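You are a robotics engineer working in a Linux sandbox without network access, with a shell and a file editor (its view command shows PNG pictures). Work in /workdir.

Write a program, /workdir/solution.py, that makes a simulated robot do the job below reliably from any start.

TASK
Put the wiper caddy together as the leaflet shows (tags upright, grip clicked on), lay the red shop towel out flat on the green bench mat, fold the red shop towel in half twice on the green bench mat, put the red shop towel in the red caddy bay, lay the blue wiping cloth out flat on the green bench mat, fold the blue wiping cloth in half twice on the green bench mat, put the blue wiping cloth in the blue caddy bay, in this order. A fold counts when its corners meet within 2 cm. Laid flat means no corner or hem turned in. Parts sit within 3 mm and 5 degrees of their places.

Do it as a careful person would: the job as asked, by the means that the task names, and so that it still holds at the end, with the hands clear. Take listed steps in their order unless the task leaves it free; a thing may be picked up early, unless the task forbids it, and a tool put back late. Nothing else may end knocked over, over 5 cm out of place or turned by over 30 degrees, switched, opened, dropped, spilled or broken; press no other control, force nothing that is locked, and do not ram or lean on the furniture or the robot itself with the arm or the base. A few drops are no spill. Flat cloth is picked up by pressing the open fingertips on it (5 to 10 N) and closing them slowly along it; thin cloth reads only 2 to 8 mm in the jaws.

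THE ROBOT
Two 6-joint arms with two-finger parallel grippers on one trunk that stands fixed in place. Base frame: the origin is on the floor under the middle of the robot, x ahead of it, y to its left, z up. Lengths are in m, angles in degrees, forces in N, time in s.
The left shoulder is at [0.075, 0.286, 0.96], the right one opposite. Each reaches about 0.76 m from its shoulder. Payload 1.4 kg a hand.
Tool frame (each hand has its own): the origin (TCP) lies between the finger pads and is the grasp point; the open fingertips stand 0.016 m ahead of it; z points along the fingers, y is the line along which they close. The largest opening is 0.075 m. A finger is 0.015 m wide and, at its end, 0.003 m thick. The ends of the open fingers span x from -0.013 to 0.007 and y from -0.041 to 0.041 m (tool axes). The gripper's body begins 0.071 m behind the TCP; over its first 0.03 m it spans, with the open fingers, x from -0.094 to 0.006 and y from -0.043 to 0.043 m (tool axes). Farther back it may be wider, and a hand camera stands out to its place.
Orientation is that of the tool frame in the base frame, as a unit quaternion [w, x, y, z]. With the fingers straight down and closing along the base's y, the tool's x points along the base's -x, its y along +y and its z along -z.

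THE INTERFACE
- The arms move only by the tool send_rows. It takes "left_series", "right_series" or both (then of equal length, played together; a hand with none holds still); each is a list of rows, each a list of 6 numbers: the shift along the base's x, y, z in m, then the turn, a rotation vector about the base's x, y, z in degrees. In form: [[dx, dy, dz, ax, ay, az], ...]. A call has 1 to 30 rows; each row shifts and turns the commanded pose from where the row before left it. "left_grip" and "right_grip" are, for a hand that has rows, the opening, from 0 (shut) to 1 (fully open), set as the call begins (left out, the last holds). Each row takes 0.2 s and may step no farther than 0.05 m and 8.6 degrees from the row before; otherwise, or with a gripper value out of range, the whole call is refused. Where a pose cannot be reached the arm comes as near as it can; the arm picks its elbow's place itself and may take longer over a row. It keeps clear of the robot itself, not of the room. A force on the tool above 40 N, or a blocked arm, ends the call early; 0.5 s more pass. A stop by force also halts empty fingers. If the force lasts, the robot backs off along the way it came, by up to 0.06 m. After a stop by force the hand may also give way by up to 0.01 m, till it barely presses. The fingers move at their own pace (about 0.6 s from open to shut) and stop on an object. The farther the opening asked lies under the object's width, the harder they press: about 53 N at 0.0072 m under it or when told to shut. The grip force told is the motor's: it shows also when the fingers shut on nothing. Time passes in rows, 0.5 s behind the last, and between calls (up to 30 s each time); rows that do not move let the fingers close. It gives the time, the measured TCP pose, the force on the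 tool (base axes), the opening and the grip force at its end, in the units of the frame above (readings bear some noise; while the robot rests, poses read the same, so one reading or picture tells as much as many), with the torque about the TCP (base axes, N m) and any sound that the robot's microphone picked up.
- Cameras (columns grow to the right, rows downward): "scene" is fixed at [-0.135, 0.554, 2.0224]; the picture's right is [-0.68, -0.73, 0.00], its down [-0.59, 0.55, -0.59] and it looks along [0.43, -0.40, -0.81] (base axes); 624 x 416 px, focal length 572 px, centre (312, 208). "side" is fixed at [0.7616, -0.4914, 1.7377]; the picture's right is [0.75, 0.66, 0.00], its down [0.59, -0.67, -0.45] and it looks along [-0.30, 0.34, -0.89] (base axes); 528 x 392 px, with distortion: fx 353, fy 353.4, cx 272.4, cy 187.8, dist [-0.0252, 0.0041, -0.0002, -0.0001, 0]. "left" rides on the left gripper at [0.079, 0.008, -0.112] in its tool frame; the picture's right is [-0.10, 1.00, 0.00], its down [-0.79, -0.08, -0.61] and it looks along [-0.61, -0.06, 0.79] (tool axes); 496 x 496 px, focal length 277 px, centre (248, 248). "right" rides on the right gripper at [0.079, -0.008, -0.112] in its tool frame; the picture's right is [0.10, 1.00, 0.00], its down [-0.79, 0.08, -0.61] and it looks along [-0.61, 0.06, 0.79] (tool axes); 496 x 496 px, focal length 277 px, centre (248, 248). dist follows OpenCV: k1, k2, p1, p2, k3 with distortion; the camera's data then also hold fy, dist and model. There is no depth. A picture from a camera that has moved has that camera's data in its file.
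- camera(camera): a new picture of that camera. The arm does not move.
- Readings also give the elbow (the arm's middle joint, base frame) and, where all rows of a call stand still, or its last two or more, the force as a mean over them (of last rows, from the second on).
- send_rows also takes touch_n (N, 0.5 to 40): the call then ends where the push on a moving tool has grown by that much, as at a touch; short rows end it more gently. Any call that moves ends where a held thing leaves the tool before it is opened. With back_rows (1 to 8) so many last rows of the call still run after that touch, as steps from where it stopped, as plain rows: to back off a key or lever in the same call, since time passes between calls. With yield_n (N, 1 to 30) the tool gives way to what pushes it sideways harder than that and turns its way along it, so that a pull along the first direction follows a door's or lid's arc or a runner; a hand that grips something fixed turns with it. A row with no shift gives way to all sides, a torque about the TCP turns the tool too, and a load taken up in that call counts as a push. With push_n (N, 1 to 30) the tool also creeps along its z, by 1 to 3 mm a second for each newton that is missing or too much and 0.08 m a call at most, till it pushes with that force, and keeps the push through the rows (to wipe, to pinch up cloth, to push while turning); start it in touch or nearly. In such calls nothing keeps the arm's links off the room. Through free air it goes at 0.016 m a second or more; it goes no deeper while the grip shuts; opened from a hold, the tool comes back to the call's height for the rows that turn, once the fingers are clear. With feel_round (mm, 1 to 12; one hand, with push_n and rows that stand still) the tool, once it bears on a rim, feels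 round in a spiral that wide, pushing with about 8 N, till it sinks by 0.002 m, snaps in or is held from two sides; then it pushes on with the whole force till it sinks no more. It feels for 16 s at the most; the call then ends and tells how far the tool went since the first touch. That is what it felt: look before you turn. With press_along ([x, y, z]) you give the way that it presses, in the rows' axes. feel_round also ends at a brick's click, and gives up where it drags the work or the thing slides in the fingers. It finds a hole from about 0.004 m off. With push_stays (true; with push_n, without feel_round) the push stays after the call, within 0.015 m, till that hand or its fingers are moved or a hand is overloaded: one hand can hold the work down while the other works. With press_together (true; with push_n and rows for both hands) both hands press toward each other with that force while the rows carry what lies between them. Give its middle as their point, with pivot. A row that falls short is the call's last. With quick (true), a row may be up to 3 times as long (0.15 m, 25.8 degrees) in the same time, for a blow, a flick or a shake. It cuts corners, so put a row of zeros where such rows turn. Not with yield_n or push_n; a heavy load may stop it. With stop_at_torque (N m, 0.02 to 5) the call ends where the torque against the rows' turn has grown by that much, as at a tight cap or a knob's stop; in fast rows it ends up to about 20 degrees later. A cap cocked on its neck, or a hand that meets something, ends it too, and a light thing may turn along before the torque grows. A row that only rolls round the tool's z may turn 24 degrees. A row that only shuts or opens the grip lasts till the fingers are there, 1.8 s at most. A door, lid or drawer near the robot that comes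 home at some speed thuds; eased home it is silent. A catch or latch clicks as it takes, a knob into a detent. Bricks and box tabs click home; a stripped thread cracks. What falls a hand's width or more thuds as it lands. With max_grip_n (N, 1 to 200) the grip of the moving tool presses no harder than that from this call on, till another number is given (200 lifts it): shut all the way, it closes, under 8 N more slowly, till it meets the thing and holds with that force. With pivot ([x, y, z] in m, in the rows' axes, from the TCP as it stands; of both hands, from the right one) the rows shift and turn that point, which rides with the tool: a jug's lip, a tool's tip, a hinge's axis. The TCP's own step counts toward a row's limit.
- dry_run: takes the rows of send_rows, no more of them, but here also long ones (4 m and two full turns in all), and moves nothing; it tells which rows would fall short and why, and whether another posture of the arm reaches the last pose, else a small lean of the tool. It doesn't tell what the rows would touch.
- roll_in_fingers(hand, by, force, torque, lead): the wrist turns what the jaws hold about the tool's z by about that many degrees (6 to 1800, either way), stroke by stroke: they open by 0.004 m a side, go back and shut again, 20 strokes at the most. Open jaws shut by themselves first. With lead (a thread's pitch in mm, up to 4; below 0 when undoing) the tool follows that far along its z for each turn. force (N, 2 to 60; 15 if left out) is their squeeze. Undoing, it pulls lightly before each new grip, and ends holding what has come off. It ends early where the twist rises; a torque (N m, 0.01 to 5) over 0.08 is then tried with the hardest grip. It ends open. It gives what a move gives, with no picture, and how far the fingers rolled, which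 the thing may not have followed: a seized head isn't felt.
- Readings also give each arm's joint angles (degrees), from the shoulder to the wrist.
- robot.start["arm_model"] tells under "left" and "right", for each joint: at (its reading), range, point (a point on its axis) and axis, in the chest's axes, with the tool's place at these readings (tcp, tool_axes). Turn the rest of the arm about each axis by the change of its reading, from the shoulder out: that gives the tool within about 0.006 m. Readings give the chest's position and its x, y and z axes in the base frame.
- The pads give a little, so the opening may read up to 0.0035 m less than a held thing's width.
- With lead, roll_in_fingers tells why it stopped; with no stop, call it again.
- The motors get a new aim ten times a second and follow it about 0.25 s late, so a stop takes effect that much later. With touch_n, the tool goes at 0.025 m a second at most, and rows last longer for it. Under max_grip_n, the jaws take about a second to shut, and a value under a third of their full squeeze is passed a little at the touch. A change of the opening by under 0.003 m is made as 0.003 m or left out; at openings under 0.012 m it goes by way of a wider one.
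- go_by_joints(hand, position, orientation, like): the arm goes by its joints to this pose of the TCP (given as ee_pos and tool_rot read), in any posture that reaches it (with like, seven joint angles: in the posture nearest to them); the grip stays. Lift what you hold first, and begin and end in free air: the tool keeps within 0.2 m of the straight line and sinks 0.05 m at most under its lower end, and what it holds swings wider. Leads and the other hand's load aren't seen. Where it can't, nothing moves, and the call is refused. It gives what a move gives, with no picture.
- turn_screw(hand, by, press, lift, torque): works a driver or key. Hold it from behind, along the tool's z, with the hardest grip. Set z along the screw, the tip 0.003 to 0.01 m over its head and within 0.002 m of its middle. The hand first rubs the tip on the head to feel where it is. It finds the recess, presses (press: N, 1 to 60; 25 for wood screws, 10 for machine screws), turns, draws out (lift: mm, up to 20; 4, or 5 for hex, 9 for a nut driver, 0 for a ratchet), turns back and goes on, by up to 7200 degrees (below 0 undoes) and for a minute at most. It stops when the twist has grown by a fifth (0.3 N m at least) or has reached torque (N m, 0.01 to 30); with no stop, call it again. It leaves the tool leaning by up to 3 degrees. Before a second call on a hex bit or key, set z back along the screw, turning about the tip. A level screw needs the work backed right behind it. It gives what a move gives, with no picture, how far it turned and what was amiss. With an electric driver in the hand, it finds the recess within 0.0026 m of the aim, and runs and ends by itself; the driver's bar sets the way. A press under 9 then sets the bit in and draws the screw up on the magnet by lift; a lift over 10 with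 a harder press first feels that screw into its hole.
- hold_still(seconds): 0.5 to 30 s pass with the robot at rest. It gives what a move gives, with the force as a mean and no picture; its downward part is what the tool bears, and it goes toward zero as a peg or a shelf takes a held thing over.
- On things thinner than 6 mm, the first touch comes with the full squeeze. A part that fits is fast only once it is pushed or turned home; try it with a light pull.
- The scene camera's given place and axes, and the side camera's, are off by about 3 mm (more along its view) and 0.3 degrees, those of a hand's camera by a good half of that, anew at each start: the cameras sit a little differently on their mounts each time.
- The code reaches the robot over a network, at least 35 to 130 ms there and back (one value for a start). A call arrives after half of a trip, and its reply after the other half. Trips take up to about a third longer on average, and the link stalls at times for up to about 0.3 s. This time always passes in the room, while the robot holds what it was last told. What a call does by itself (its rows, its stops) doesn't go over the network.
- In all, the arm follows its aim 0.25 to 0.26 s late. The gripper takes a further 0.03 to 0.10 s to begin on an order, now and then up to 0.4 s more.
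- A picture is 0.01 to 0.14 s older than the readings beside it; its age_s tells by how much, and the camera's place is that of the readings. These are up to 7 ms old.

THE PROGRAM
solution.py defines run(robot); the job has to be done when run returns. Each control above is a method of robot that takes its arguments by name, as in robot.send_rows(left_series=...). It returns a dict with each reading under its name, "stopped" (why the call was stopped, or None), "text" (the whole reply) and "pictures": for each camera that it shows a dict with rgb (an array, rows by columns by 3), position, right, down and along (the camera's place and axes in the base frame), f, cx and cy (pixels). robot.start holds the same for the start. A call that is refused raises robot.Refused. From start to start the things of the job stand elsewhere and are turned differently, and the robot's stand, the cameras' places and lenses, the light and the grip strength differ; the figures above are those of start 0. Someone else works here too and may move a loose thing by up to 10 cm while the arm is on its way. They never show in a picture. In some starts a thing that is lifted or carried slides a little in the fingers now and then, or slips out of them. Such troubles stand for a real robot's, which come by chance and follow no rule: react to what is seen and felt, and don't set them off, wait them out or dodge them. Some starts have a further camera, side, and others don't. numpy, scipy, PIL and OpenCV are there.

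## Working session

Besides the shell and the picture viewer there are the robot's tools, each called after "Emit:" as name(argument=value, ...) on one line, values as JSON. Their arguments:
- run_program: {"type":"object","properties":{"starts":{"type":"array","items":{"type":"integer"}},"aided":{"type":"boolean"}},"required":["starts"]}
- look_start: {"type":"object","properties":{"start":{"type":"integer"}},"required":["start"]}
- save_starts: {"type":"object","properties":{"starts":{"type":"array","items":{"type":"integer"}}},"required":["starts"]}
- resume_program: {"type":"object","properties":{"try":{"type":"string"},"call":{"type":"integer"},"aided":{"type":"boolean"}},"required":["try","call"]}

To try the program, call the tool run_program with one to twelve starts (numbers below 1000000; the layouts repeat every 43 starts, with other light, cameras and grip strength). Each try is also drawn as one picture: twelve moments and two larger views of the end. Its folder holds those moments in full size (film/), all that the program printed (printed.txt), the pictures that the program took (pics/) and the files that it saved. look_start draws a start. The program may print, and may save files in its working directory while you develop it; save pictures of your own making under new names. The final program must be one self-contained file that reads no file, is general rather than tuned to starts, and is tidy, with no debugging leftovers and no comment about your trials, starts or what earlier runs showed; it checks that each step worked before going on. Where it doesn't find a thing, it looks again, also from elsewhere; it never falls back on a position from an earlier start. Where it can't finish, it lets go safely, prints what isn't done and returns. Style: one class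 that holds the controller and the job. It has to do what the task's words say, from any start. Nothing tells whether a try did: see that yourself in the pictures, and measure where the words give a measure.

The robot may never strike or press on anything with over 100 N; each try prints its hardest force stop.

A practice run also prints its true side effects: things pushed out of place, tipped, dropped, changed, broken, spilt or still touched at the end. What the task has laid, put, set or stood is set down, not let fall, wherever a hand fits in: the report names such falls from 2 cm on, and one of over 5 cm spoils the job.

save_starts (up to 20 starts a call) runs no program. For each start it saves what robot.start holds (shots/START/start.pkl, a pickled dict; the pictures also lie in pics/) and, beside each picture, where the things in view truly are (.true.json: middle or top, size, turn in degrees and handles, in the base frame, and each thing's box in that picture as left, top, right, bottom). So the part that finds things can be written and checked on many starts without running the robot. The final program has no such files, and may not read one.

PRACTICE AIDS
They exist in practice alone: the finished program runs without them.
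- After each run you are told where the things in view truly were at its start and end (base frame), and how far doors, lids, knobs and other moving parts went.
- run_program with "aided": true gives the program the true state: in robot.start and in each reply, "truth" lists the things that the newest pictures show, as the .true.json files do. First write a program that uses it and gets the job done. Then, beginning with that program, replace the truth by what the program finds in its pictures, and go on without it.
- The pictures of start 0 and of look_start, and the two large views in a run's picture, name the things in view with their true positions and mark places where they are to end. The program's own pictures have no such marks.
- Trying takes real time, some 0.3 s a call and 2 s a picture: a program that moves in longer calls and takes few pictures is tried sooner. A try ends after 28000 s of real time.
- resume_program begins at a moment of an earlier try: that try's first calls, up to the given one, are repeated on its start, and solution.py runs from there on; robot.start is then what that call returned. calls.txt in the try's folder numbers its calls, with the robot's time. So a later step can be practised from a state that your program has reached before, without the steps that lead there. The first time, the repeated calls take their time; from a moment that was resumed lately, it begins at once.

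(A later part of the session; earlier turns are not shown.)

```bash
cd /workdir; ls runs | tail -15; wc -l src/*.py; cat exp/r.py; for s in 141 142; do echo == $s; grep -E "DROP|INSPECT|FALLEN|RESCUE|SETDOWN|HANDOVER|ANEW|REPORT|SEAT|DONE|ERR|LATE|CRASH" runs/047_start$s/dev.txt | cut -c1-260; done
```

```text
046_start88
046_start89
046_start94
047_start141
047_start142
047_start143
047_start144
047_start145
047_start146
047_start147
047_start148
047_start149
047_start150
047_start151
047_start152
   543 src/10_head.py
   140 src/15_parts.py
   413 src/20_core.py
   370 src/30_assembly.py
   144 src/40_cloth.py
   384 src/50_fold.py
    26 src/60_job.py
     4 src/90_run.py
  2024 total
class Late(BaseException): pass
def run(robot):
    j=Dev(robot); j.calibrate(); j.mark('cal'); mock='mock' in os.getcwd()
    s=int(os.getcwd().split('start')[-1]); rng=np.random.default_rng(s)
    todo={n:True for n in (('divider','grip'),('grip','red tag'),('red tag','blue tag'))[s%3]}
    fit=j.fit_in
    def fit_in(name,held):
        if todo.pop(name,None):
            p=[(0.0,-0.08),(0.12,-0.3),(0.2,-0.17),(-0.05,-0.3),(-0.08,-0.05)][rng.integers(5)]
            if name=='divider': p=[(0.0,-0.05),(0.1,-0.1)][rng.integers(2)]
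            if name=='red tag' and p==(-0.05,-0.3): p=(0.12,-0.3)
            if name=='blue tag' and p==(0.12,-0.3): p=(-0.05,-0.3)
            j.fly({'right':j.within_reach('right',(at_height(p,0.17),turn(X,rng.uniform(-35,35))@hand_rotation(rng.uniform(-40,70))),3)},0.19)
            j.set_fingers({'right':0.05},rows=3); say('DROP',name,p); j.report(name)
            return False
        if j.reading['time']>520: raise Late
        return fit(name,held)
    Dev.fit_in=lambda self,n,h: fit_in(n,h)
    ins=j.inspect_part
    def inspect(n,p):
        if j.reading['time']>520: raise Late
        return ins(n,p)
    Dev.inspect_part=lambda self,n,p: inspect(n,p)
    if mock:
        for n in PART_SIZE:
            j.parts[n]=shifted(resting(n,turn(Z,130)@turn(X,PART_ROLLS[n][0])),np.array([0.1,-0.05,0.002]))
            t=time.time(); h=j.take_fallen('right',n); j.reading['right_opening']=0.03; j.set_on_mat(n,h); say(time.time()-t)
            if n!='grip':
                o=CaddyJob.opening; Dev.opening=lambda self,h: 0.06 if h=='left' else o(self,h)
                h=j.hand_over(n); j.take_anew(n,h); j.put_in(n,h); Dev.opening=o
            j.parts={}
        j.withdraw()
    try:
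        for n in PART_SIZE:
            try: j.assemble(n); say('DONE',n,j.reading['time']); j.report(n)
            except RuntimeError as e:
                say('ERR',e); j.mark('err')
                if mock: break
    except Late: say('LATE')
    j.withdraw()
== 141
INSPECT divider 0.67 [-0.065 -0.46   0.008] 174 [0.22, 0.33, 0.4, 0.44] true [-0.065 -0.46   0.048] yaw -6.0 tilt 0
REPORT 46 divider true [-155.  105.    2.] yaw 83 tilt 1 caddy [-0.  0.]
DROP divider (0.1, -0.1)
REPORT 50 divider true [209. -70. -27.] yaw 7 tilt 69 caddy [-0. -1.]
INSPECT divider 0.23 [-0.149 -0.428  0.006] 168 [0.27, 0.39, 0.31, 0.34] true [ 0.11  -0.097  0.019] yaw -83.0 tilt 69
FALLEN [-0.149 -0.391  0.024] [ 0.78 -0.63 -0.02] [-0.57 -0.71  0.42]
ERR the divider has fallen where it cannot be grasped
INSPECT grip 0.53 [ 0.189 -0.106  0.001] 164 [0.34, 0.41] true [ 0.189 -0.106  0.014] yaw 164.0 tilt 2
REPORT 74 grip true [ 199. -150.  -73.] yaw 74 tilt 2 caddy [-0. -1.]
SETDOWN grip 0 0 [  4. -12.   0.  -0.]
REPORT 78 grip true [275.  40. -71.] yaw -90 tilt 2 caddy [-0. -1.]
INSPECT grip 0.66 [-0.    -0.031  0.003] -180 [0.44, 0.37] true [ 0.    -0.031  0.015] yaw -180.0 tilt 0
REPORT 90 grip true [275.  40. -72.] yaw -90 tilt 0 caddy [-0. -1.]
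DROP grip (0.2, -0.17)
REPORT 94 grip true [ 270. -197.  -69.] yaw 40 tilt 142 caddy [-0. -1.]
INSPECT grip 0.41 [ 0.236 -0.034 -0.   ] 131 [0.38, 0.44] true [ 0.237 -0.036  0.018] yaw 130.0 tilt 142
FALLEN [ 0.237 -0.033  0.012] [ 0.65 -0.76  0.  ] [-0. -0. -1.]
RESCUE right grip [ 12. -14.   0. 131.] 0.047
SETDOWN grip -100 0 [62.  0. -0. -0.]
REPORT 115 grip true [266.  41. -64.] yaw -90 tilt 134 caddy [-0. -1.]
INSPECT grip 0.45 [-0.    -0.027 -0.   ] 0 [0.42, 0.71] true [-0.001 -0.027  0.015] yaw 0.0 tilt 180
FALLEN [-0.001 -0.027  0.017] [-1. -0.  0.] [-0.  0. -1.]
RESCUE right grip [ 0.  0. -0.  0.] 0.047
SETDOWN grip -115 0 [65. -0.  0.  0.]
REPORT 128 grip true [272.  42. -68.] yaw -90 tilt 114 caddy [-0. -1.]
INSPECT grip 0.33 [-0.008 -0.034  0.005] 10 [0.39, 0.67] true [-0.007 -0.037  0.015] yaw 9.0 tilt 180
FALLEN [-0.008 -0.037  0.017] [-0.99 -0.16  0.  ] [-0.  0. -1.]
RESCUE right grip [ 0.  0. -0.  9.] 0.047
SETDOWN grip -115 0 [65. -0.  0. -0.]
REPORT 141 grip true [272.  40. -67.] yaw -90 tilt 115 caddy [-0. -1.]
INSPECT grip 0.34 [-0.003 -0.044  0.003] 3 [0.38, 0.68] true [-0.004 -0.047  0.015] yaw 3.0 tilt 180
FALLEN [-0.004 -0.047  0.017] [1.   0.05 0.  ] [ 0. -0. -1.]
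RESCUE right grip [-0. -0.  0.  3.] 0.047
SETDOWN grip -115 0 [65.  0. -0.  0.]
REPORT 154 grip true [272.  38. -68.] yaw -90 tilt 114 caddy [-0. -1.]
INSPECT grip 0.32 [ 0.002 -0.047  0.004] 3 [0.37, 0.67] true [-0.001 -0.069  0.021] yaw 0.0 tilt 114
FALLEN [-0.001 -0.05   0.017] [1.   0.04 0.  ] [ 0. -0. -1.]
RESCUE right grip [-0. -0.  0.  3.] 0.047
SETDOWN grip -115 0 [65. -0.  0. -0.]
INSPECT grip 0.44 [-0.    -0.026  0.002] -4 [0.59, 0.36] true [ 0.001 -0.025  0.013] yaw -5.0 tilt 74
FALLEN [ 0.    -0.024  0.013] [-1.    0.08  0.  ] [0.08 0.97 0.21]
RESCUE right grip [-12.   1.   0.  -5.] 0.047
SETDOWN grip -5 0 [61. -0.  0. -0.]
REPORT 186 grip true [272.  41. -67.] yaw -90 tilt 2 caddy [-0. -1.]
INSPECT grip 0.45 [-0.002 -0.02   0.002] -179 [0.6, 0.37] true [-0.001 -0.018  0.013] yaw 0.0 tilt 74
FALLEN [-0.002 -0.017  0.013] [-1.   -0.01 -0.  ] [-0.01  0.98  0.21]
RESCUE right grip [-12.  -0.   0.   0.] 0.047
SETDOWN grip 0 0 [66. -0.  0. -0.]
REPORT 199 grip true [272.  41. -66.] yaw -90 tilt 1 caddy [-0. -1.]
INSPECT grip 0.42 [-0.    -0.016  0.001] 1 [0.57, 0.4] true [-0.001 -0.014  0.014] yaw 1.0 tilt 90
FALLEN [-0.001 -0.013  0.014] [-1.   -0.01  0.  ] [-0.01  0.98  0.21]
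RESCUE right grip [-12.  -0.   0.   1.] 0.047
SETDOWN grip 0 0 [66. -0.  0. -0.]
INSPECT grip 0.46 [0.014 0.13  0.001] 172 [0.55, 0.44] true [0.016 0.133 0.014] yaw -8.0 tilt 90
FALLEN [0.016 0.133 0.014] [-0.99  0.13  0.  ] [0.13 0.97 0.21]
RESCUE right grip [-13.  -8.   0. 173.] 0.047
SETDOWN grip 5 50 [-48. -39.   0.  44.]
REPORT 231 grip true [279.  41. -67.] yaw -40 tilt 29 caddy [-0. -1.]
INSPECT grip 0.45 [ 0.007 -0.034  0.003] 48 [0.52, 0.38] true [ 0.009 -0.035  0.013] yaw -132.0 tilt 74
FALLEN [ 0.009 -0.035  0.013] [0.66 0.76 0.  ] [ 0.74 -0.64  0.21]
RESCUE right grip [ 8.  9. -0. 49.] 0.047
SETDOWN grip 0 40 [-51. -43.   0.  40.]
REPORT 244 grip true [277.  40. -66.] yaw -50 tilt 5 caddy [-0. -1.]
INSPECT grip 0.45 [ 0.011 -0.041  0.003] 41 [0.51, 0.34] true [ 0.012 -0.043  0.013] yaw -139.0 tilt 74
FALLEN [ 0.012 -0.043  0.013] [0.75 0.66 0.  ] [ 0.65 -0.73  0.21]
ERR the grip does not go into its place
INSPECT red tag 0.5 [ 0.104 -0.456  0.006] 5 [0.13, 0.2, 0.25, 0.45] true [ 0.104 -0.457  0.041] yaw 5.0 tilt 0
REPORT 260 red tag true [ 164. -254.    2.] yaw 5 tilt 0 caddy [-0. -1.]
ANEW
REPORT 267 red tag true [101. 135.   1.] yaw 0 tilt 5 caddy [-0. -1.] belief [ 99.3 133.2  -2. ] [0.2 0.1 0.1]
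LATE
== 142
INSPECT divider 0.65 [-0.055 -0.46   0.008] 1 [0.2, 0.29, 0.36, 0.45] true [-0.054 -0.46   0.048] yaw 1.0 tilt 0
REPORT 46 divider true [-154.   94.    2.] yaw -89 tilt 1 caddy [0. 0.]
REPORT 50 divider true [-1. -1. 71.] yaw 0 tilt 1 caddy [0. 0.] belief [ 0.6 -1.  73.4] [ 0.2  0.6 -0.2]
REPORT 53 divider true [-2. -1. 56.] yaw 0 tilt 4 caddy [0. 0.] belief [-2.9 -1.  58. ] [-0.2  3.5 -0.1]
REPORT 55 divider true [-1. -0. 31.] yaw 0 tilt 0 caddy [0. 0.] belief [ 0.6 -0.1 33.2] [-0.2  0.4  0.1]
REPORT 57 divider true [-1. -0.  0.] yaw 0 tilt 0 caddy [0. 0.] belief [ 0.6 -0.1  2.2] [-0.   0.2  0.1]
SEAT divider 0.8 [-0.9 -0.4  0.6] [-0.3  0.5 -0. ]
DONE divider 104.0
REPORT 64 divider true [-1. -0.  0.] yaw 0 tilt 0 caddy [0. 0.]
INSPECT grip 0.82 [ 0.195 -0.011  0.   ] 115 [0.76, 0.79] true [ 0.195 -0.011  0.013] yaw 115.0 tilt 0
REPORT 74 grip true [ 293. -155.  -74.] yaw 25 tilt 1 caddy [0. 0.]
SETDOWN grip 0 0 [-20.   0.   0.  -0.]
REPORT 78 grip true [276.  39. -72.] yaw -90 tilt 0 caddy [0. 0.]
INSPECT grip 0.65 [ 0.001 -0.028  0.002] 0 [0.43, 0.38] true [ 0.001 -0.029  0.015] yaw 0.0 tilt 0
REPORT 90 grip true [276.  39. -72.] yaw -90 tilt 0 caddy [0. 0.]
DROP grip (0.0, -0.08)
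REPORT 94 grip true [170.  18. -72.] yaw -57 tilt 180 caddy [0. 0.]
INSPECT grip 0.5 [ 0.022 -0.134 -0.   ] 33 [0.4, 0.67] true [ 0.022 -0.135  0.015] yaw 33.0 tilt 180
FALLEN [ 0.022 -0.135  0.016] [-0.84 -0.54 -0.  ] [-0.  0. -1.]
RESCUE right grip [ 0.  0. -0. 33.] 0.047
SETDOWN grip -115 10 [64. 11. -0. 10.]
REPORT 115 grip true [270.  39. -67.] yaw -80 tilt 115 caddy [0. 0.]
INSPECT grip 0.13 [ 0.011 -0.014  0.002] 47 [0.48, 0.37] true [-0.001  0.006  0.013] yaw 6.0 tilt 74
FALLEN [-0.001  0.006  0.013] [1.   0.09 0.  ] [ 0.09 -0.97  0.21]
RESCUE right grip [12.  1. -0.  5.] 0.047
SETDOWN grip 0 -30 [ 57. -32.   0. 150.]
REPORT 128 grip true [271.  44. -68.] yaw 61 tilt 154 caddy [0. 0.]
INSPECT grip 0.37 [-0.016 -0.05   0.   ] 149 [0.6, 0.37] true [-0.016 -0.051  0.013] yaw 150.0 tilt 74
FALLEN [-0.016 -0.051  0.013] [ 0.87 -0.49  0.  ] [-0.48 -0.85  0.21]
RESCUE right grip [ 10.  -6.   0. -30.] 0.047
SETDOWN grip 0 -30 [ 57. -33.   0. 150.]
REPORT 142 grip true [271.  44. -66.] yaw 60 tilt 4 caddy [0. 0.]
INSPECT grip 0.47 [ 0.007 -0.016  0.002] 149 [0.61, 0.4] true [ 0.007 -0.015  0.014] yaw -30.0 tilt 90
FALLEN [ 0.007 -0.015  0.013] [-0.87  0.5   0.  ] [0.49 0.85 0.21]
RESCUE right grip [-10.   6.   0. -30.] 0.047
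SETDOWN grip -5 10 [61. 11. -0. 10.]
REPORT 155 grip true [274.  40. -69.] yaw -80 tilt 24 caddy [0. 0.]
INSPECT grip 0.39 [-0.002 -0.023  0.001] 11 [0.6, 0.37] true [-0.002 -0.02   0.013] yaw 10.0 tilt 74
FALLEN [-0.002 -0.02   0.013] [-0.99 -0.17  0.  ] [-0.17  0.96  0.21]
RESCUE right grip [-12.  -2.   0.  10.] 0.047
SETDOWN grip 0 10 [65. 11. -0. 10.]
REPORT 168 grip true [270.  40. -66.] yaw -80 tilt 3 caddy [0. 0.]
INSPECT grip 0.41 [-0.004 -0.013  0.002] 10 [0.54, 0.4] true [-0.004 -0.014  0.014] yaw 10.0 tilt 90
FALLEN [-0.004 -0.013  0.013] [-0.99 -0.17  0.  ] [-0.17  0.96  0.21]
RESCUE right grip [-12.  -2.   0.  10.] 0.047
SETDOWN grip -5 10 [61. 10. -0. 10.]
REPORT 181 grip true [272.  40. -68.] yaw -80 tilt 25 caddy [0. 0.]
INSPECT grip 0.38 [-0.001 -0.024  0.001] 10 [0.6, 0.37] true [-0.001 -0.021  0.013] yaw 10.0 tilt 74
FALLEN [-0.002 -0.021  0.013] [-0.98 -0.17  0.  ] [-0.17  0.96  0.21]
RESCUE right grip [-12.  -2.   0.  10.] 0.047
SETDOWN grip 0 10 [65. 11. -0.  9.]
REPORT 194 grip true [270.  38. -66.] yaw -80 tilt 2 caddy [0. 0.]
INSPECT grip 0.42 [-0.002 -0.014  0.003] 10 [0.53, 0.4] true [-0.002 -0.014  0.014] yaw 10.0 tilt 90
FALLEN [-0.002 -0.014  0.013] [-0.99 -0.17  0.  ] [-0.17  0.96  0.21]
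RESCUE right grip [-12.  -2.   0.  10.] 0.047
SETDOWN grip -5 10 [61. 10. -0. 10.]
REPORT 207 grip true [273.  39. -68.] yaw -81 tilt 24 caddy [0. 0.]
INSPECT grip 0.4 [-0.001 -0.023  0.001] 10 [0.61, 0.37] true [-0.001 -0.021  0.013] yaw 9.0 tilt 74
FALLEN [-0.001 -0.02   0.013] [-0.99 -0.17  0.  ] [-0.16  0.96  0.21]
RESCUE right grip [-12.  -2.   0.  10.] 0.047
SETDOWN grip -5 10 [61. 10. -0.  9.]
REPORT 220 grip true [273.  38. -67.] yaw -80 tilt 1 caddy [0. 0.]
INSPECT grip 0.42 [-0.001 -0.018  0.001] 10 [0.6, 0.39] true [-0.001 -0.016  0.013] yaw 10.0 tilt 74
FALLEN [-0.001 -0.016  0.013] [-0.99 -0.17  0.  ] [-0.17  0.96  0.21]
RESCUE right grip [-12.  -2.   0.  10.] 0.047
SETDOWN grip -5 10 [61. 10. -0. 10.]
REPORT 233 grip true [271.  40. -66.] yaw -80 tilt 1 caddy [0. 0.]
INSPECT grip 0.42 [-0.002 -0.016  0.   ] 10 [0.53, 0.4] true [-0.003 -0.014  0.014] yaw 10.0 tilt 90
FALLEN [-0.003 -0.014  0.013] [-0.98 -0.18  0.  ] [-0.17  0.96  0.21]
ERR the grip does not go into its place
INSPECT red tag 0.48 [ 0.099 -0.473  0.006] 179 [0.12, 0.25, 0.22, 0.42] true [ 0.098 -0.474  0.041] yaw 0.0 tilt 0
REPORT 249 red tag true [ 158. -272.    2.] yaw 0 tilt 0 caddy [0. 0.]
ANEW
REPORT 256 red tag true [ 99. 135.  -2.] yaw 0 tilt 0 caddy [0. 0.] belief [ 99.2 133.   -1.7] [-0.1 -0.1 -0.1]
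DROP red tag (0.0, -0.08)
REPORT 259 red tag true [ 66. 173. -17.] yaw -11 tilt 67 caddy [0. 0.]
INSPECT red tag 0.21 [-0.006 -0.039  0.008] 22 [0.37, 0.7, 0.7, 0.36] true [ 0.006 -0.029  0.022] yaw -11.0 tilt 67
FALLEN [ 0.006 -0.029  0.024] [-0.97  0.19  0.15] [0.24 0.89 0.39]
ERR the red tag has fallen where it cannot be grasped
INSPECT blue tag 0.6 [ 0.298 -0.437  0.006] 21 [0.16, 0.32, 0.23, 0.37] true [ 0.297 -0.439  0.041] yaw 23.0 tilt 0
REPORT 283 blue tag true [ 159. -239.    2.] yaw 23 tilt 1 caddy [0. 0.]
ANEW
REPORT 290 blue tag true [-103.  135.   -2.] yaw 0 tilt 0 caddy [0. 0.] belief [-99.4 133.5  -1.6] [-0.2  0.5 -0.3]
LATE
```

```bash
cd /workdir; cat src/30_assembly.py
```

```text
    # ------------------------------------------------------------ finding and taking the parts

    def gap_to_things(self, hand, pose, opening, but=None):
        """The least distance from a hand to the caddy and the parts, and from all but its fingers to the bench."""
        centres, radii = (values[6:] for values in self.balls(hand, pose))
        jaws = jaw_points(pose, opening)
        boxes = [(compose(self.caddy, (np.array(foot), np.eye(3))), size) for foot, size in CADDY_WALLS]
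        boxes += [(self.leaflet, LEAFLET_SIZE)] + [(place, PART_SIZE[name]) for name, place in self.parts.items() if name != but]
        return min((centres[:, 2] - radii).min(),
                   *(min(box_gap(jaws, *box).min(), (box_gap(centres, *box) - radii).min()) for box in boxes))

    def fly(self, goals, height=0.15, **options):
        """Move the hands to their poses over the top of everything on the bench."""
        return self.move({hand: [(at_height(position, max(position[2], height)), rotation)
                                 for position, rotation in (self.aim(hand), goal)] + [goal]
                          for hand, goal in goals.items()}, **options)

    def places_on_bench(self, low, high, step):
        """A grid of points on the bench, the mat and the caddy's floor, and how far outside the caddy each lies."""
        places = level_grid(low, high, step, 0.0).reshape(-1, 3)
        outside = (abs(carried(inverse(self.caddy), places)[:, :2]) - CADDY_HALF).max(1)
        places[:, 2] = np.where(outside < 0, PATCH_TOP, MAT_TOP * (abs(places).max(1) < MAT_HALF))
        return places, outside

    def find_part(self, name):
        """Search the bench for a part, and make sure of it from close by; gives the close views."""
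        places, outside = self.places_on_bench((-0.18, -0.66), (0.45, 0.2), 0.004)
        beyond = carried(inverse(self.leaflet), places)
        left = (beyond[:, 0] < 0.02) | (abs(beyond[:, 1]) > LEAFLET_SIZE[1] / 2 - 0.02)
        for attempt in range(4):
            if attempt or not self.overview:
                self.overview = []
                for target, yaw in OVERVIEW:
                    self.fly({'right': self.view_pose('right', target, 0.4, yaw + 12 * attempt, 26)}, openings={'right': 0.0})
                    self.overview.append(self.look('right'))
            for roll, where in ((0, places[left & (outside > 0.01)] + PART_FOOT[name] * Z), (PART_ROLLS[name][0], places[left])):
                place = search_part(name, self.overview, where, roll)[0]
                views = self.inspect_part(name, place)
                if views:
                    return views
                if attempt:
                    left &= length((places - carried(place, PART_SIZE[name][2] / 2 * Z))[:, :2]) > 0.03
        raise RuntimeError(f'the {name} is not to be found')

    def inspect_part(self, name, place):
        """Fix a part's pose, standing or fallen, from two close views; gives them, or None if the part is not there."""
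        views = []
        middle = carried(place, PART_SIZE[name][2] / 2 * Z)
        for off in (-45, 15):
            self.fly({'right': self.view_pose('right', middle * [1, 1, 2], 0.24, self.bearing('right', middle) + off, 28)},
                     openings={'right': 0.03})
            views.append(self.look('right'))
        place, match = search_part(name, views, self.places_on_bench(middle - 0.015, middle + 0.015, 0.003)[0] + PART_FOOT[name] * Z)
        near = self.places_on_bench(middle - 0.03, middle + 0.03, 0.004)[0]
        fits = [(*search_part(name, views, near, roll), roll) for roll in PART_ROLLS[name]]
        fallen, fallen_match, _ = max(fits, key=lambda fit: fit[1] + 0.04 * (fit[2] > 75))
        say('INSPECT', name, round(match, 2), place[0].round(3), round(heading(place[1][:, 0])), [round(float(f[1]), 2) for f in fits], self.truly(name))
        if fallen_match > max(match + 0.02, PART_MATCH) and fallen[1][2, 2] < 0.96:
            place = lettering_up(name, views, fallen) if 'tag' in name else fallen
            say('FALLEN', carried(place, PART_SIZE[name][2] / 2 * Z).round(3), place[1][:, 0].round(2), place[1][:, 2].round(2))
        elif match < PART_MATCH:
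            return None
        self.parts[name] = place
        return views

    def plan_grasp(self, name):
        """The right hand's most upright pose, and its opening, for taking a part across its thickness."""
        place, size = self.parts[name], PART_SIZE[name]
        if name == 'grip':
            choices = itertools.product(range(-24, 65, 4), range(-32, 33, 4), (0, 15, -15, 30, -30, 42, -42, 54, -54),
                                        (0, 0.015, 0.028), (0.021, 0.016, 0.01))
        else:
            choices = itertools.product(range(-24, 67, 3), [0], range(-15, 16, 5), (0, 0.008, 0.015), (0.48 * size[2], 0.027))
        choices = sorted(choices, key=lambda c: np.hypot(c[0], 1.5 * c[1]) + abs(c[2]) + 700 * c[3] - 2500 * c[4])
        for (lean, roll, skew, nearer, overlap), way in itertools.product(choices, (0, 180)):
            rotation = turn(Z, way + skew) @ turn(X, roll) @ hand_rotation(0, lean)
            tips = at_height(0.006 * rotation[:, 2] - nearer * toward(way), size[2] - overlap)
            pose = compose(place, (tips - FINGERTIP * rotation[:, 2], rotation))
            if arm_joints('right', compose(self.bench, pose))[1] < -0.12:
                continue
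            path = [pose, shifted(pose, 0.03 * Z), shifted(pose, -0.02 * pose[1][:, 2])]
            if min(self.room('right', p) for p in path) > 3:
                opening = next((width for width in np.arange(size[1] + 0.015, FULL_OPENING, 0.004)
                                if box_gap(jaw_points(pose, width), place, size).min() > 0.003), None)
                if (opening and jaw_points(pose, opening)[:, 2].min() > 0.003
                        and all(self.gap_to_things('right', p, opening, name) > 0.003 for p in path)):
                    say('GRASP', name, lean, roll, skew, nearer, overlap, way, round(opening, 3))
                    return pose, opening
        raise RuntimeError(f'the {name} is out of reach')

    def holds_part(self, name):
        return -0.0036 < self.opening('right') - PART_SIZE[name][1] < 0.006

    def take_part(self, name, views, wary):
        """Grasp a part and lift it clear; gives its pose in the right hand, or None if that failed.
        When wary, the hand stays off unless its last look shows the part still there."""
        grasp, opening = self.plan_grasp(name)
        back = -grasp[1][:, 2]
        self.fly({'right': shifted(grasp, 0.02 * back + 0.035 * Z)}, openings={'right': opening}, max_grip_n=200)
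        views = views + [self.look('right')]
        planned = self.parts[name]
        say('LAST', fit_standing_part(name, views[-1:], planned)[1])
        if wary and fit_standing_part(name, views[-1:], planned)[1] < PART_MATCH / 2:
            return None
        place = fit_standing_part(name, views, planned)[0]
        grasp = compose(place, compose(inverse(planned), grasp))
        self.move({'right': shifted(grasp, 0.02 * back + 0.012 * Z)}, speed=0.06)
        self.move_on({'right': grasp}, speed=0.04)
        held = compose(inverse(self.pose('right')), place)
        self.set_fingers({'right': 0.0})
        self.report(name)
        if self.holds_part(name) and abs(held[1][1, 0]) < 0.35:
            if self.shift(['right'], 0.035 * Z, speed=0.05) and self.holds_part(name):
                del self.parts[name]
                return held
        self.set_fingers({'right': self.opening('right') + 0.015})
        self.shift(['right'], 0.02 * back + 0.03 * Z, speed=0.08)
        return None

    def take_fallen(self, hand, name):
        """Grasp a fallen part in any way, the right hand rather from its top and the left from its foot;
        gives its pose in the hand, or None if that failed."""
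        place, choices = self.parts[name], []
        floor = min(carried(place, part_pieces(name, fallen=True)[0])[:, 2].min(), PATCH_TOP)
        for (point, across, width), way, lean in itertools.product(part_holds(name), (1, -1), range(-55, 56, 5)):
            closing, opening = way * place[1] @ across, min(width + 0.017, FULL_OPENING)
            down = unit(closing[2] * closing - Z)
            rotation = np.c_[np.cross(closing, down), closing, down] @ turn(Y, lean)
            pose = carried(place, point) - (FINGERTIP - 0.006) * rotation[:, 2], rotation
            sunk = max(0, floor - jaw_points(pose, opening)[:, 2].min())
            if sunk < 0.009 and down[2] < -0.6:
                cost = rotation[:, 2] @ (Z - 0.28 * SIDE[hand] * place[1][:, 2]) + abs(point[0]) + (pose[0] - place[0]) @ rotation[:, 0] / 2
                choices.append((cost, shifted(pose, sunk * Z), opening))
        for _, grasp, opening in sorted(choices, key=lambda choice: choice[0]):
            path = [shifted(grasp, -back * grasp[1][:, 2]) for back in (0.04, 0.014, 0)]
            if all(self.room(hand, pose) > 3 and self.gap_to_things(hand, pose, opening, name) > 0.001 for pose in path):
                break
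        else:
            raise RuntimeError(f'the {name} has fallen where it cannot be grasped')
        say('RESCUE', hand, name, self.wrist_state(hand, grasp).round(), opening)
        self.fly({hand: path[0]}, openings={hand: opening}, max_grip_n=200)
        self.move({hand: path[1]}, speed=0.06)
        self.press({hand: grasp}, 1.0)
        held = compose(inverse(self.pose(hand)), place)
        self.set_fingers({hand: 0.0})
        if self.opening(hand) > 0.001:
            del self.parts[name]
            return held
        self.move({hand: path[0]}, openings={hand: opening})
        return None

    def hand_over(self, name):
        """Tip up a plate that lies on the mat with the left hand, and take it with the right;
        gives its pose in that hand, or None if that failed."""
        self.park('right')
        held = self.take_fallen('left', name)
        if held:
            place = np.array([-0.02, 0.02, 0.008 if name == 'divider' else 0.04]), turn(X, 50)
            poses = [compose(place, inverse(compose(held, (np.zeros(3), turn(Z, way))))) for way in (0, 180)]
            pose = min(poses, key=lambda pose: pose[1][2, 2])
            self.move({'left': pose}, speed=0.04, spin=18)
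            self.report(name)
            if self.opening('left') > 0.03:
                grasp = shifted(compose(place, top_grasp(name)), self.pose('left')[0] - pose[0] + 0.005 * place[1][:, 2])
                self.fly({'right': shifted(grasp, -0.05 * grasp[1][:, 2])}, openings={'right': 0.034})
                self.move({'right': grasp}, speed=0.05)
                say('HANDOVER', self.arm_gap({})); self.report(name)
                self.set_fingers({'right': 0.0})
            self.set_fingers({'left': FULL_OPENING})
            self.shift(['left'], -0.06 * pose[1][:, 2], speed=0.08)
        self.park('left')
        return self.show_part(name, inverse(top_grasp(name))) if self.holds_part(name) else None

    def set_on_mat(self, name, held):
        """Set the part in the right hand down on the mat: the grip upright and a plate flat with its top
        toward the right, or as nearly so as the hand can."""
        opening = self.opening('right')
        choices = itertools.product(range(-130, 131, 5), range(-90, 91, 10), (0, 180))
        for off, yaw, way in sorted(choices, key=lambda choice: 20 * abs(choice[0]) + abs(choice[1])):
            rotation = turn(Z, yaw) @ turn(X, off + 90 * (name != 'grip')) @ turn(Z, way)
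            place = shifted(resting(name, rotation), np.array([0, -0.03, MAT_TOP]))
            pose = compose(place, inverse(held))
            if pose[1][2, 2] < -0.4 and self.room('right', pose) > 3 and self.trunk_gap('right', pose) > 0.02:
                pose = shifted(pose, max(0, MAT_TOP - jaw_points(pose, opening)[:, 2].min()) * Z)
                if self.gap_to_things('right', pose, opening) > 0.002:
                    break
        say('SETDOWN', name, off, yaw, self.wrist_state('right', pose).round())
        self.fly({'right': shifted(pose, 0.012 * Z)})
        if self.opening('right') > 0.001:
            self.move_on({'right': shifted(pose, -0.002 * Z)}, speed=0.03)
            self.report(name)
            self.set_fingers({'right': opening + 0.014})
            self.shift(['right'], -0.04 * pose[1][:, 2], speed=0.08)
            self.parts[name] = place

    def take_anew(self, name, held):
        """Stand the plate in the right hand on the mat and slide the loosened fingers round to its top;
        gives its new pose in the hand."""
        place = np.array([0.04, -0.07, MAT_TOP]), np.eye(3)
        pose = compose(place, inverse(self.held_for(place, held)))
        self.fly({'right': shifted(pose, 0.012 * Z)}, CARRY_HEIGHT)
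        if self.holds_part(name):
            self.move_on({'right': shifted(pose, -0.001 * Z)}, speed=0.03)
            place = at_height(compose(self.pose('right'), held)[0], MAT_TOP), place[1]
            self.set_fingers({'right': PART_SIZE[name][1] + 0.006})
            self.move({'right': compose(place, top_grasp(name))}, speed=0.04, spin=25)
            held = compose(inverse(self.pose('right')), place)
            self.set_fingers({'right': 0.0})
            say('ANEW'); self.report(name, held)
        return held

    # ------------------------------------------------------------ putting the caddy together

    def seat_of(self, name):
        """Where a part belongs."""
        position, yaw = PART_SEAT[name]
        return compose(self.caddy, (np.array(position), turn(Z, yaw)))

    def held_for(self, place, held):
        """How the hand holds a part, counted that way round in which it best reaches a place with it."""
        across = np.sign(held[1][1, 1]) * Y
        held = held[0] * [1, 0, 1], from_rotvec(np.cross(held[1][:, 1], across)) @ held[1]
        return max((compose(held, (np.zeros(3), turn(Z, way))) for way in (0, 180)),
                   key=lambda held: self.room('right', compose(place, inverse(held))))

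    def show_part(self, name, held):
        """Hold a part over the mat, and give its pose in the hand as both hands' cameras show it."""
        place = np.array([0.04, -0.07, 0.025]), np.eye(3)
        held = self.held_for(place, held)
        self.fly({'right': compose(place, inverse(held)), 'left': self.view_pose('left', place[0], 0.36, -70, 50)}, CARRY_HEIGHT)
        views = [self.look(hand) for hand in HANDS]
        self.park('left')
        tool = views[1]['tool']
        slides = [compose(tool, compose((np.array([x, 0, z]), turn(Y, angle)), held)) for angle in range(-75, 76, 5)
                  for x in np.arange(-0.018, 0.019, 0.003) for z in np.arange(-0.012, 0.031, 0.003)]
        slid = slides[outline_match(name, part_pieces(name), views, [np.array(values) for values in zip(*slides)], 3.0).argmax()]
        fits = [fit_part(name, part_pieces(name), views, pose, np.array([0.003, 0.001, 0.003, 0.01, 0.04, 0.01]))
                for pose in (compose(tool, held), slid)]
        say('INHAND', name, [round(float(f[1]), 2) for f in fits], *[((compose(inverse(compose(tool, held)), f[0])[0] * 1000).round(1), np.degrees(to_rotvec(compose(tool, held)[1].T @ f[0][1])).round(1)) for f in fits])
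        place, match = fits[int(fits[1][1] > fits[0][1] + 0.04)]
        return compose(inverse(tool), place) if match > PART_MATCH - 0.1 else held

    def fit_in(self, name, held):
        """Carry the part in the right hand to its seat and put it in; tells whether it went in."""
        held = self.held_for(self.seat_of(name), held)
        corner, mouth = PART_SIZE[name][0] / 2 * X, PART_MOUTH[name]

        def tool(along, aside, height, rise=0.0):
            tilt = from_rotvec(rise / PART_SIZE[name][0] * Y)
            return compose(compose(self.seat_of(name), (corner + [along, aside, height] - tilt @ corner, tilt)), inverse(held))

        def offset():
            return carried(inverse(self.seat_of(name)), compose(self.pose('right'), held)[0])

        def down_to(height):
            off = offset()
            return self.holds_part(name) and off[2] < height and abs(off[1]) < 0.0045 and abs(off[0]) < 0.0065

        self.fly({'right': tool(0, 0, mouth + 0.025)}, CARRY_HEIGHT)
        if not self.holds_part(name):
            return False
        self.parts[name] = compose(self.pose('right'), held)
        moved = self.look('right')['caddy moved']
        del self.parts[name]
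        if moved:
            return False
        self.report(name, held)
        if name == 'grip':
            self.move({'right': tool(0, 0, mouth + 0.01)}, speed=0.05)
            self.move_on({'right': tool(0, 0, mouth + 0.003)}, speed=0.03)
            self.report(name, held)
            self.move_on({'right': tool(0, 0, mouth - 0.009)}, speed=0.03)
            self.report(name, held)
            rim = offset()[2]
            for along in (0, 0.0025, -0.0025, 0.005, -0.005):
                if not down_to(mouth - 0.005) and self.holds_part(name):
                    self.move({'right': [tool(along, 0.003, rim + 0.003), tool(along, 0.003, rim - 0.003),
                                         tool(along, -0.006, rim - 0.005), tool(along, 0.001, rim - 0.012)]}, speed=0.02)
                    self.report(name, held)
            went_in = down_to(mouth - 0.005) and self.push_home(shifted(self.pose('right'), -offset()[2] * Z))
            self.report(name, held)
        else:
            lead, wall = (0.0035, 0.0) if name == 'divider' else (0.006, 0.005)
            self.move({'right': tool(-lead, wall, mouth + 0.011, 0.012)}, speed=0.05)
            self.move_on({'right': tool(-lead, wall, mouth + 0.005, 0.012)}, speed=0.03)
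            self.report(name, held)
            self.move_on({'right': [tool(-lead, -wall, mouth + 0.005, 0.012), tool(-lead, -wall, mouth - 0.006, 0.012),
                                    tool(0.005, -wall, mouth - 0.006, 0.012), tool(0.004, -wall, mouth - 0.008),
                                    tool(0, 0, mouth - 0.014)]}, speed=0.02, spin=8)
            self.report(name, held)
            lowest = next((h for h in np.arange(-0.003, mouth - 0.014, 0.002)
                           if self.gap_to_things('right', tool(0, 0, h), 0.01) > 0.001), mouth - 0.014)
            went_in = down_to(mouth - 0.007) and self.move({'right': tool(0, 0, lowest)}, speed=0.03) and down_to(max(lowest, 0) + 0.007)
            self.report(name, held)
        if not went_in:
            self.move({'right': tool(0, 0, mouth + 0.02)}, speed=0.04)
        return went_in

    def push_home(self, pose):
        """Push straight down from a pose, ever harder, until a click is heard; tells whether it was."""
        for force in (14, 22, 30):
            self.move({'right': self.pushing('right', pose, -force * Z)}, speed=0.04, rest=1)
            clicked = bool(re.search(r'heard:.*(snap|click)', self.reading['text']))
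            if clicked or self.reading['stopped']:
                break
        self.move({'right': pose}, speed=0.08)
        return clicked

    def sits_home(self, name):
        """Whether a part is seen in its seat; its pose is noted if it is seen at all."""
        seat, views = self.seat_of(name), []
        top = carried(seat, PART_SIZE[name][2] * Z)
        for yaw, slant in ((65, 55), (95, 50)) if 'tag' in name else ((-35, 35), (35, 35)):
            self.fly({'right': self.view_pose('right', top, 0.24, yaw, slant)}, openings={'right': 0.03})
            views.append(self.look('right'))
        seat = self.seat_of(name)
        place, match = fit_part(name, part_pieces(name, 0.05), views, seat, np.array([0.002, 0.001, 0.005, 0.01, 0.05, 0.01]))
        off = compose(inverse(seat), place)
        say('SEAT', name, round(match, 2), (off[0] * 1000).round(1), np.degrees(to_rotvec(off[1])).round(1))
        if match < PART_MATCH - 0.12:
            del self.parts[name]
            return False
        home = off[0][2] < 0.006 and length(to_rotvec(off[1])) < 0.14
        self.parts[name] = seat if home else place
        return home

    def put_in(self, name, held):
        """Put the part in the right hand in its seat, after a miss with a new look at both; tells whether it sits home."""
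        for _ in range(4):
            pose = compose(self.seat_of(name), inverse(self.held_for(self.seat_of(name), held)))
            if self.room('right', pose) < 2 or self.gap_to_things('right', shifted(pose, 0.008 * Z), 0.01) < 0.001:
                if name == 'grip':
                    break
                held = self.take_anew(name, held)
            if self.holds_part(name) and self.fit_in(name, held):
                self.set_fingers({'right': PART_SIZE[name][1] + 0.012})
                self.shift(['right'], 0.05 * Z, speed=0.08)
                self.parts[name] = self.seat_of(name)
                return self.sits_home(name)
            if self.holds_part(name):
                self.find_caddy()
                held = self.show_part(name, held)
            if not self.holds_part(name):
                return False
        self.set_on_mat(name, held)
        return False

    def assemble(self, name):
        """Fetch a part and put it in its seat, setting it upright first if it has fallen."""
        views = self.find_part(name)
        for attempt in range(12):
            self.mark('found')
            position, top = self.parts[name][0], self.parts[name][1][:, 2]
            if top[2] > 0.96:
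                held = self.take_part(name, views, attempt % 2 == 0)
                ready = name != 'grip' or self.pose('right')[1][2, 2] < -0.998
            elif name != 'grip' and length(position) < 0.07 and top[1] < -0.75:
                held, ready = self.hand_over(name), True
            else:
                held, ready = self.take_fallen('right', name), False
            if held and not ready:
                self.set_on_mat(name, held)
            elif held and self.put_in(name, held):
                return
            views = name in self.parts and self.inspect_part(name, self.parts.pop(name))
            if not views:
                self.overview = []
                views = self.find_part(name)
        raise RuntimeError(f'the {name} does not go into its place')
```

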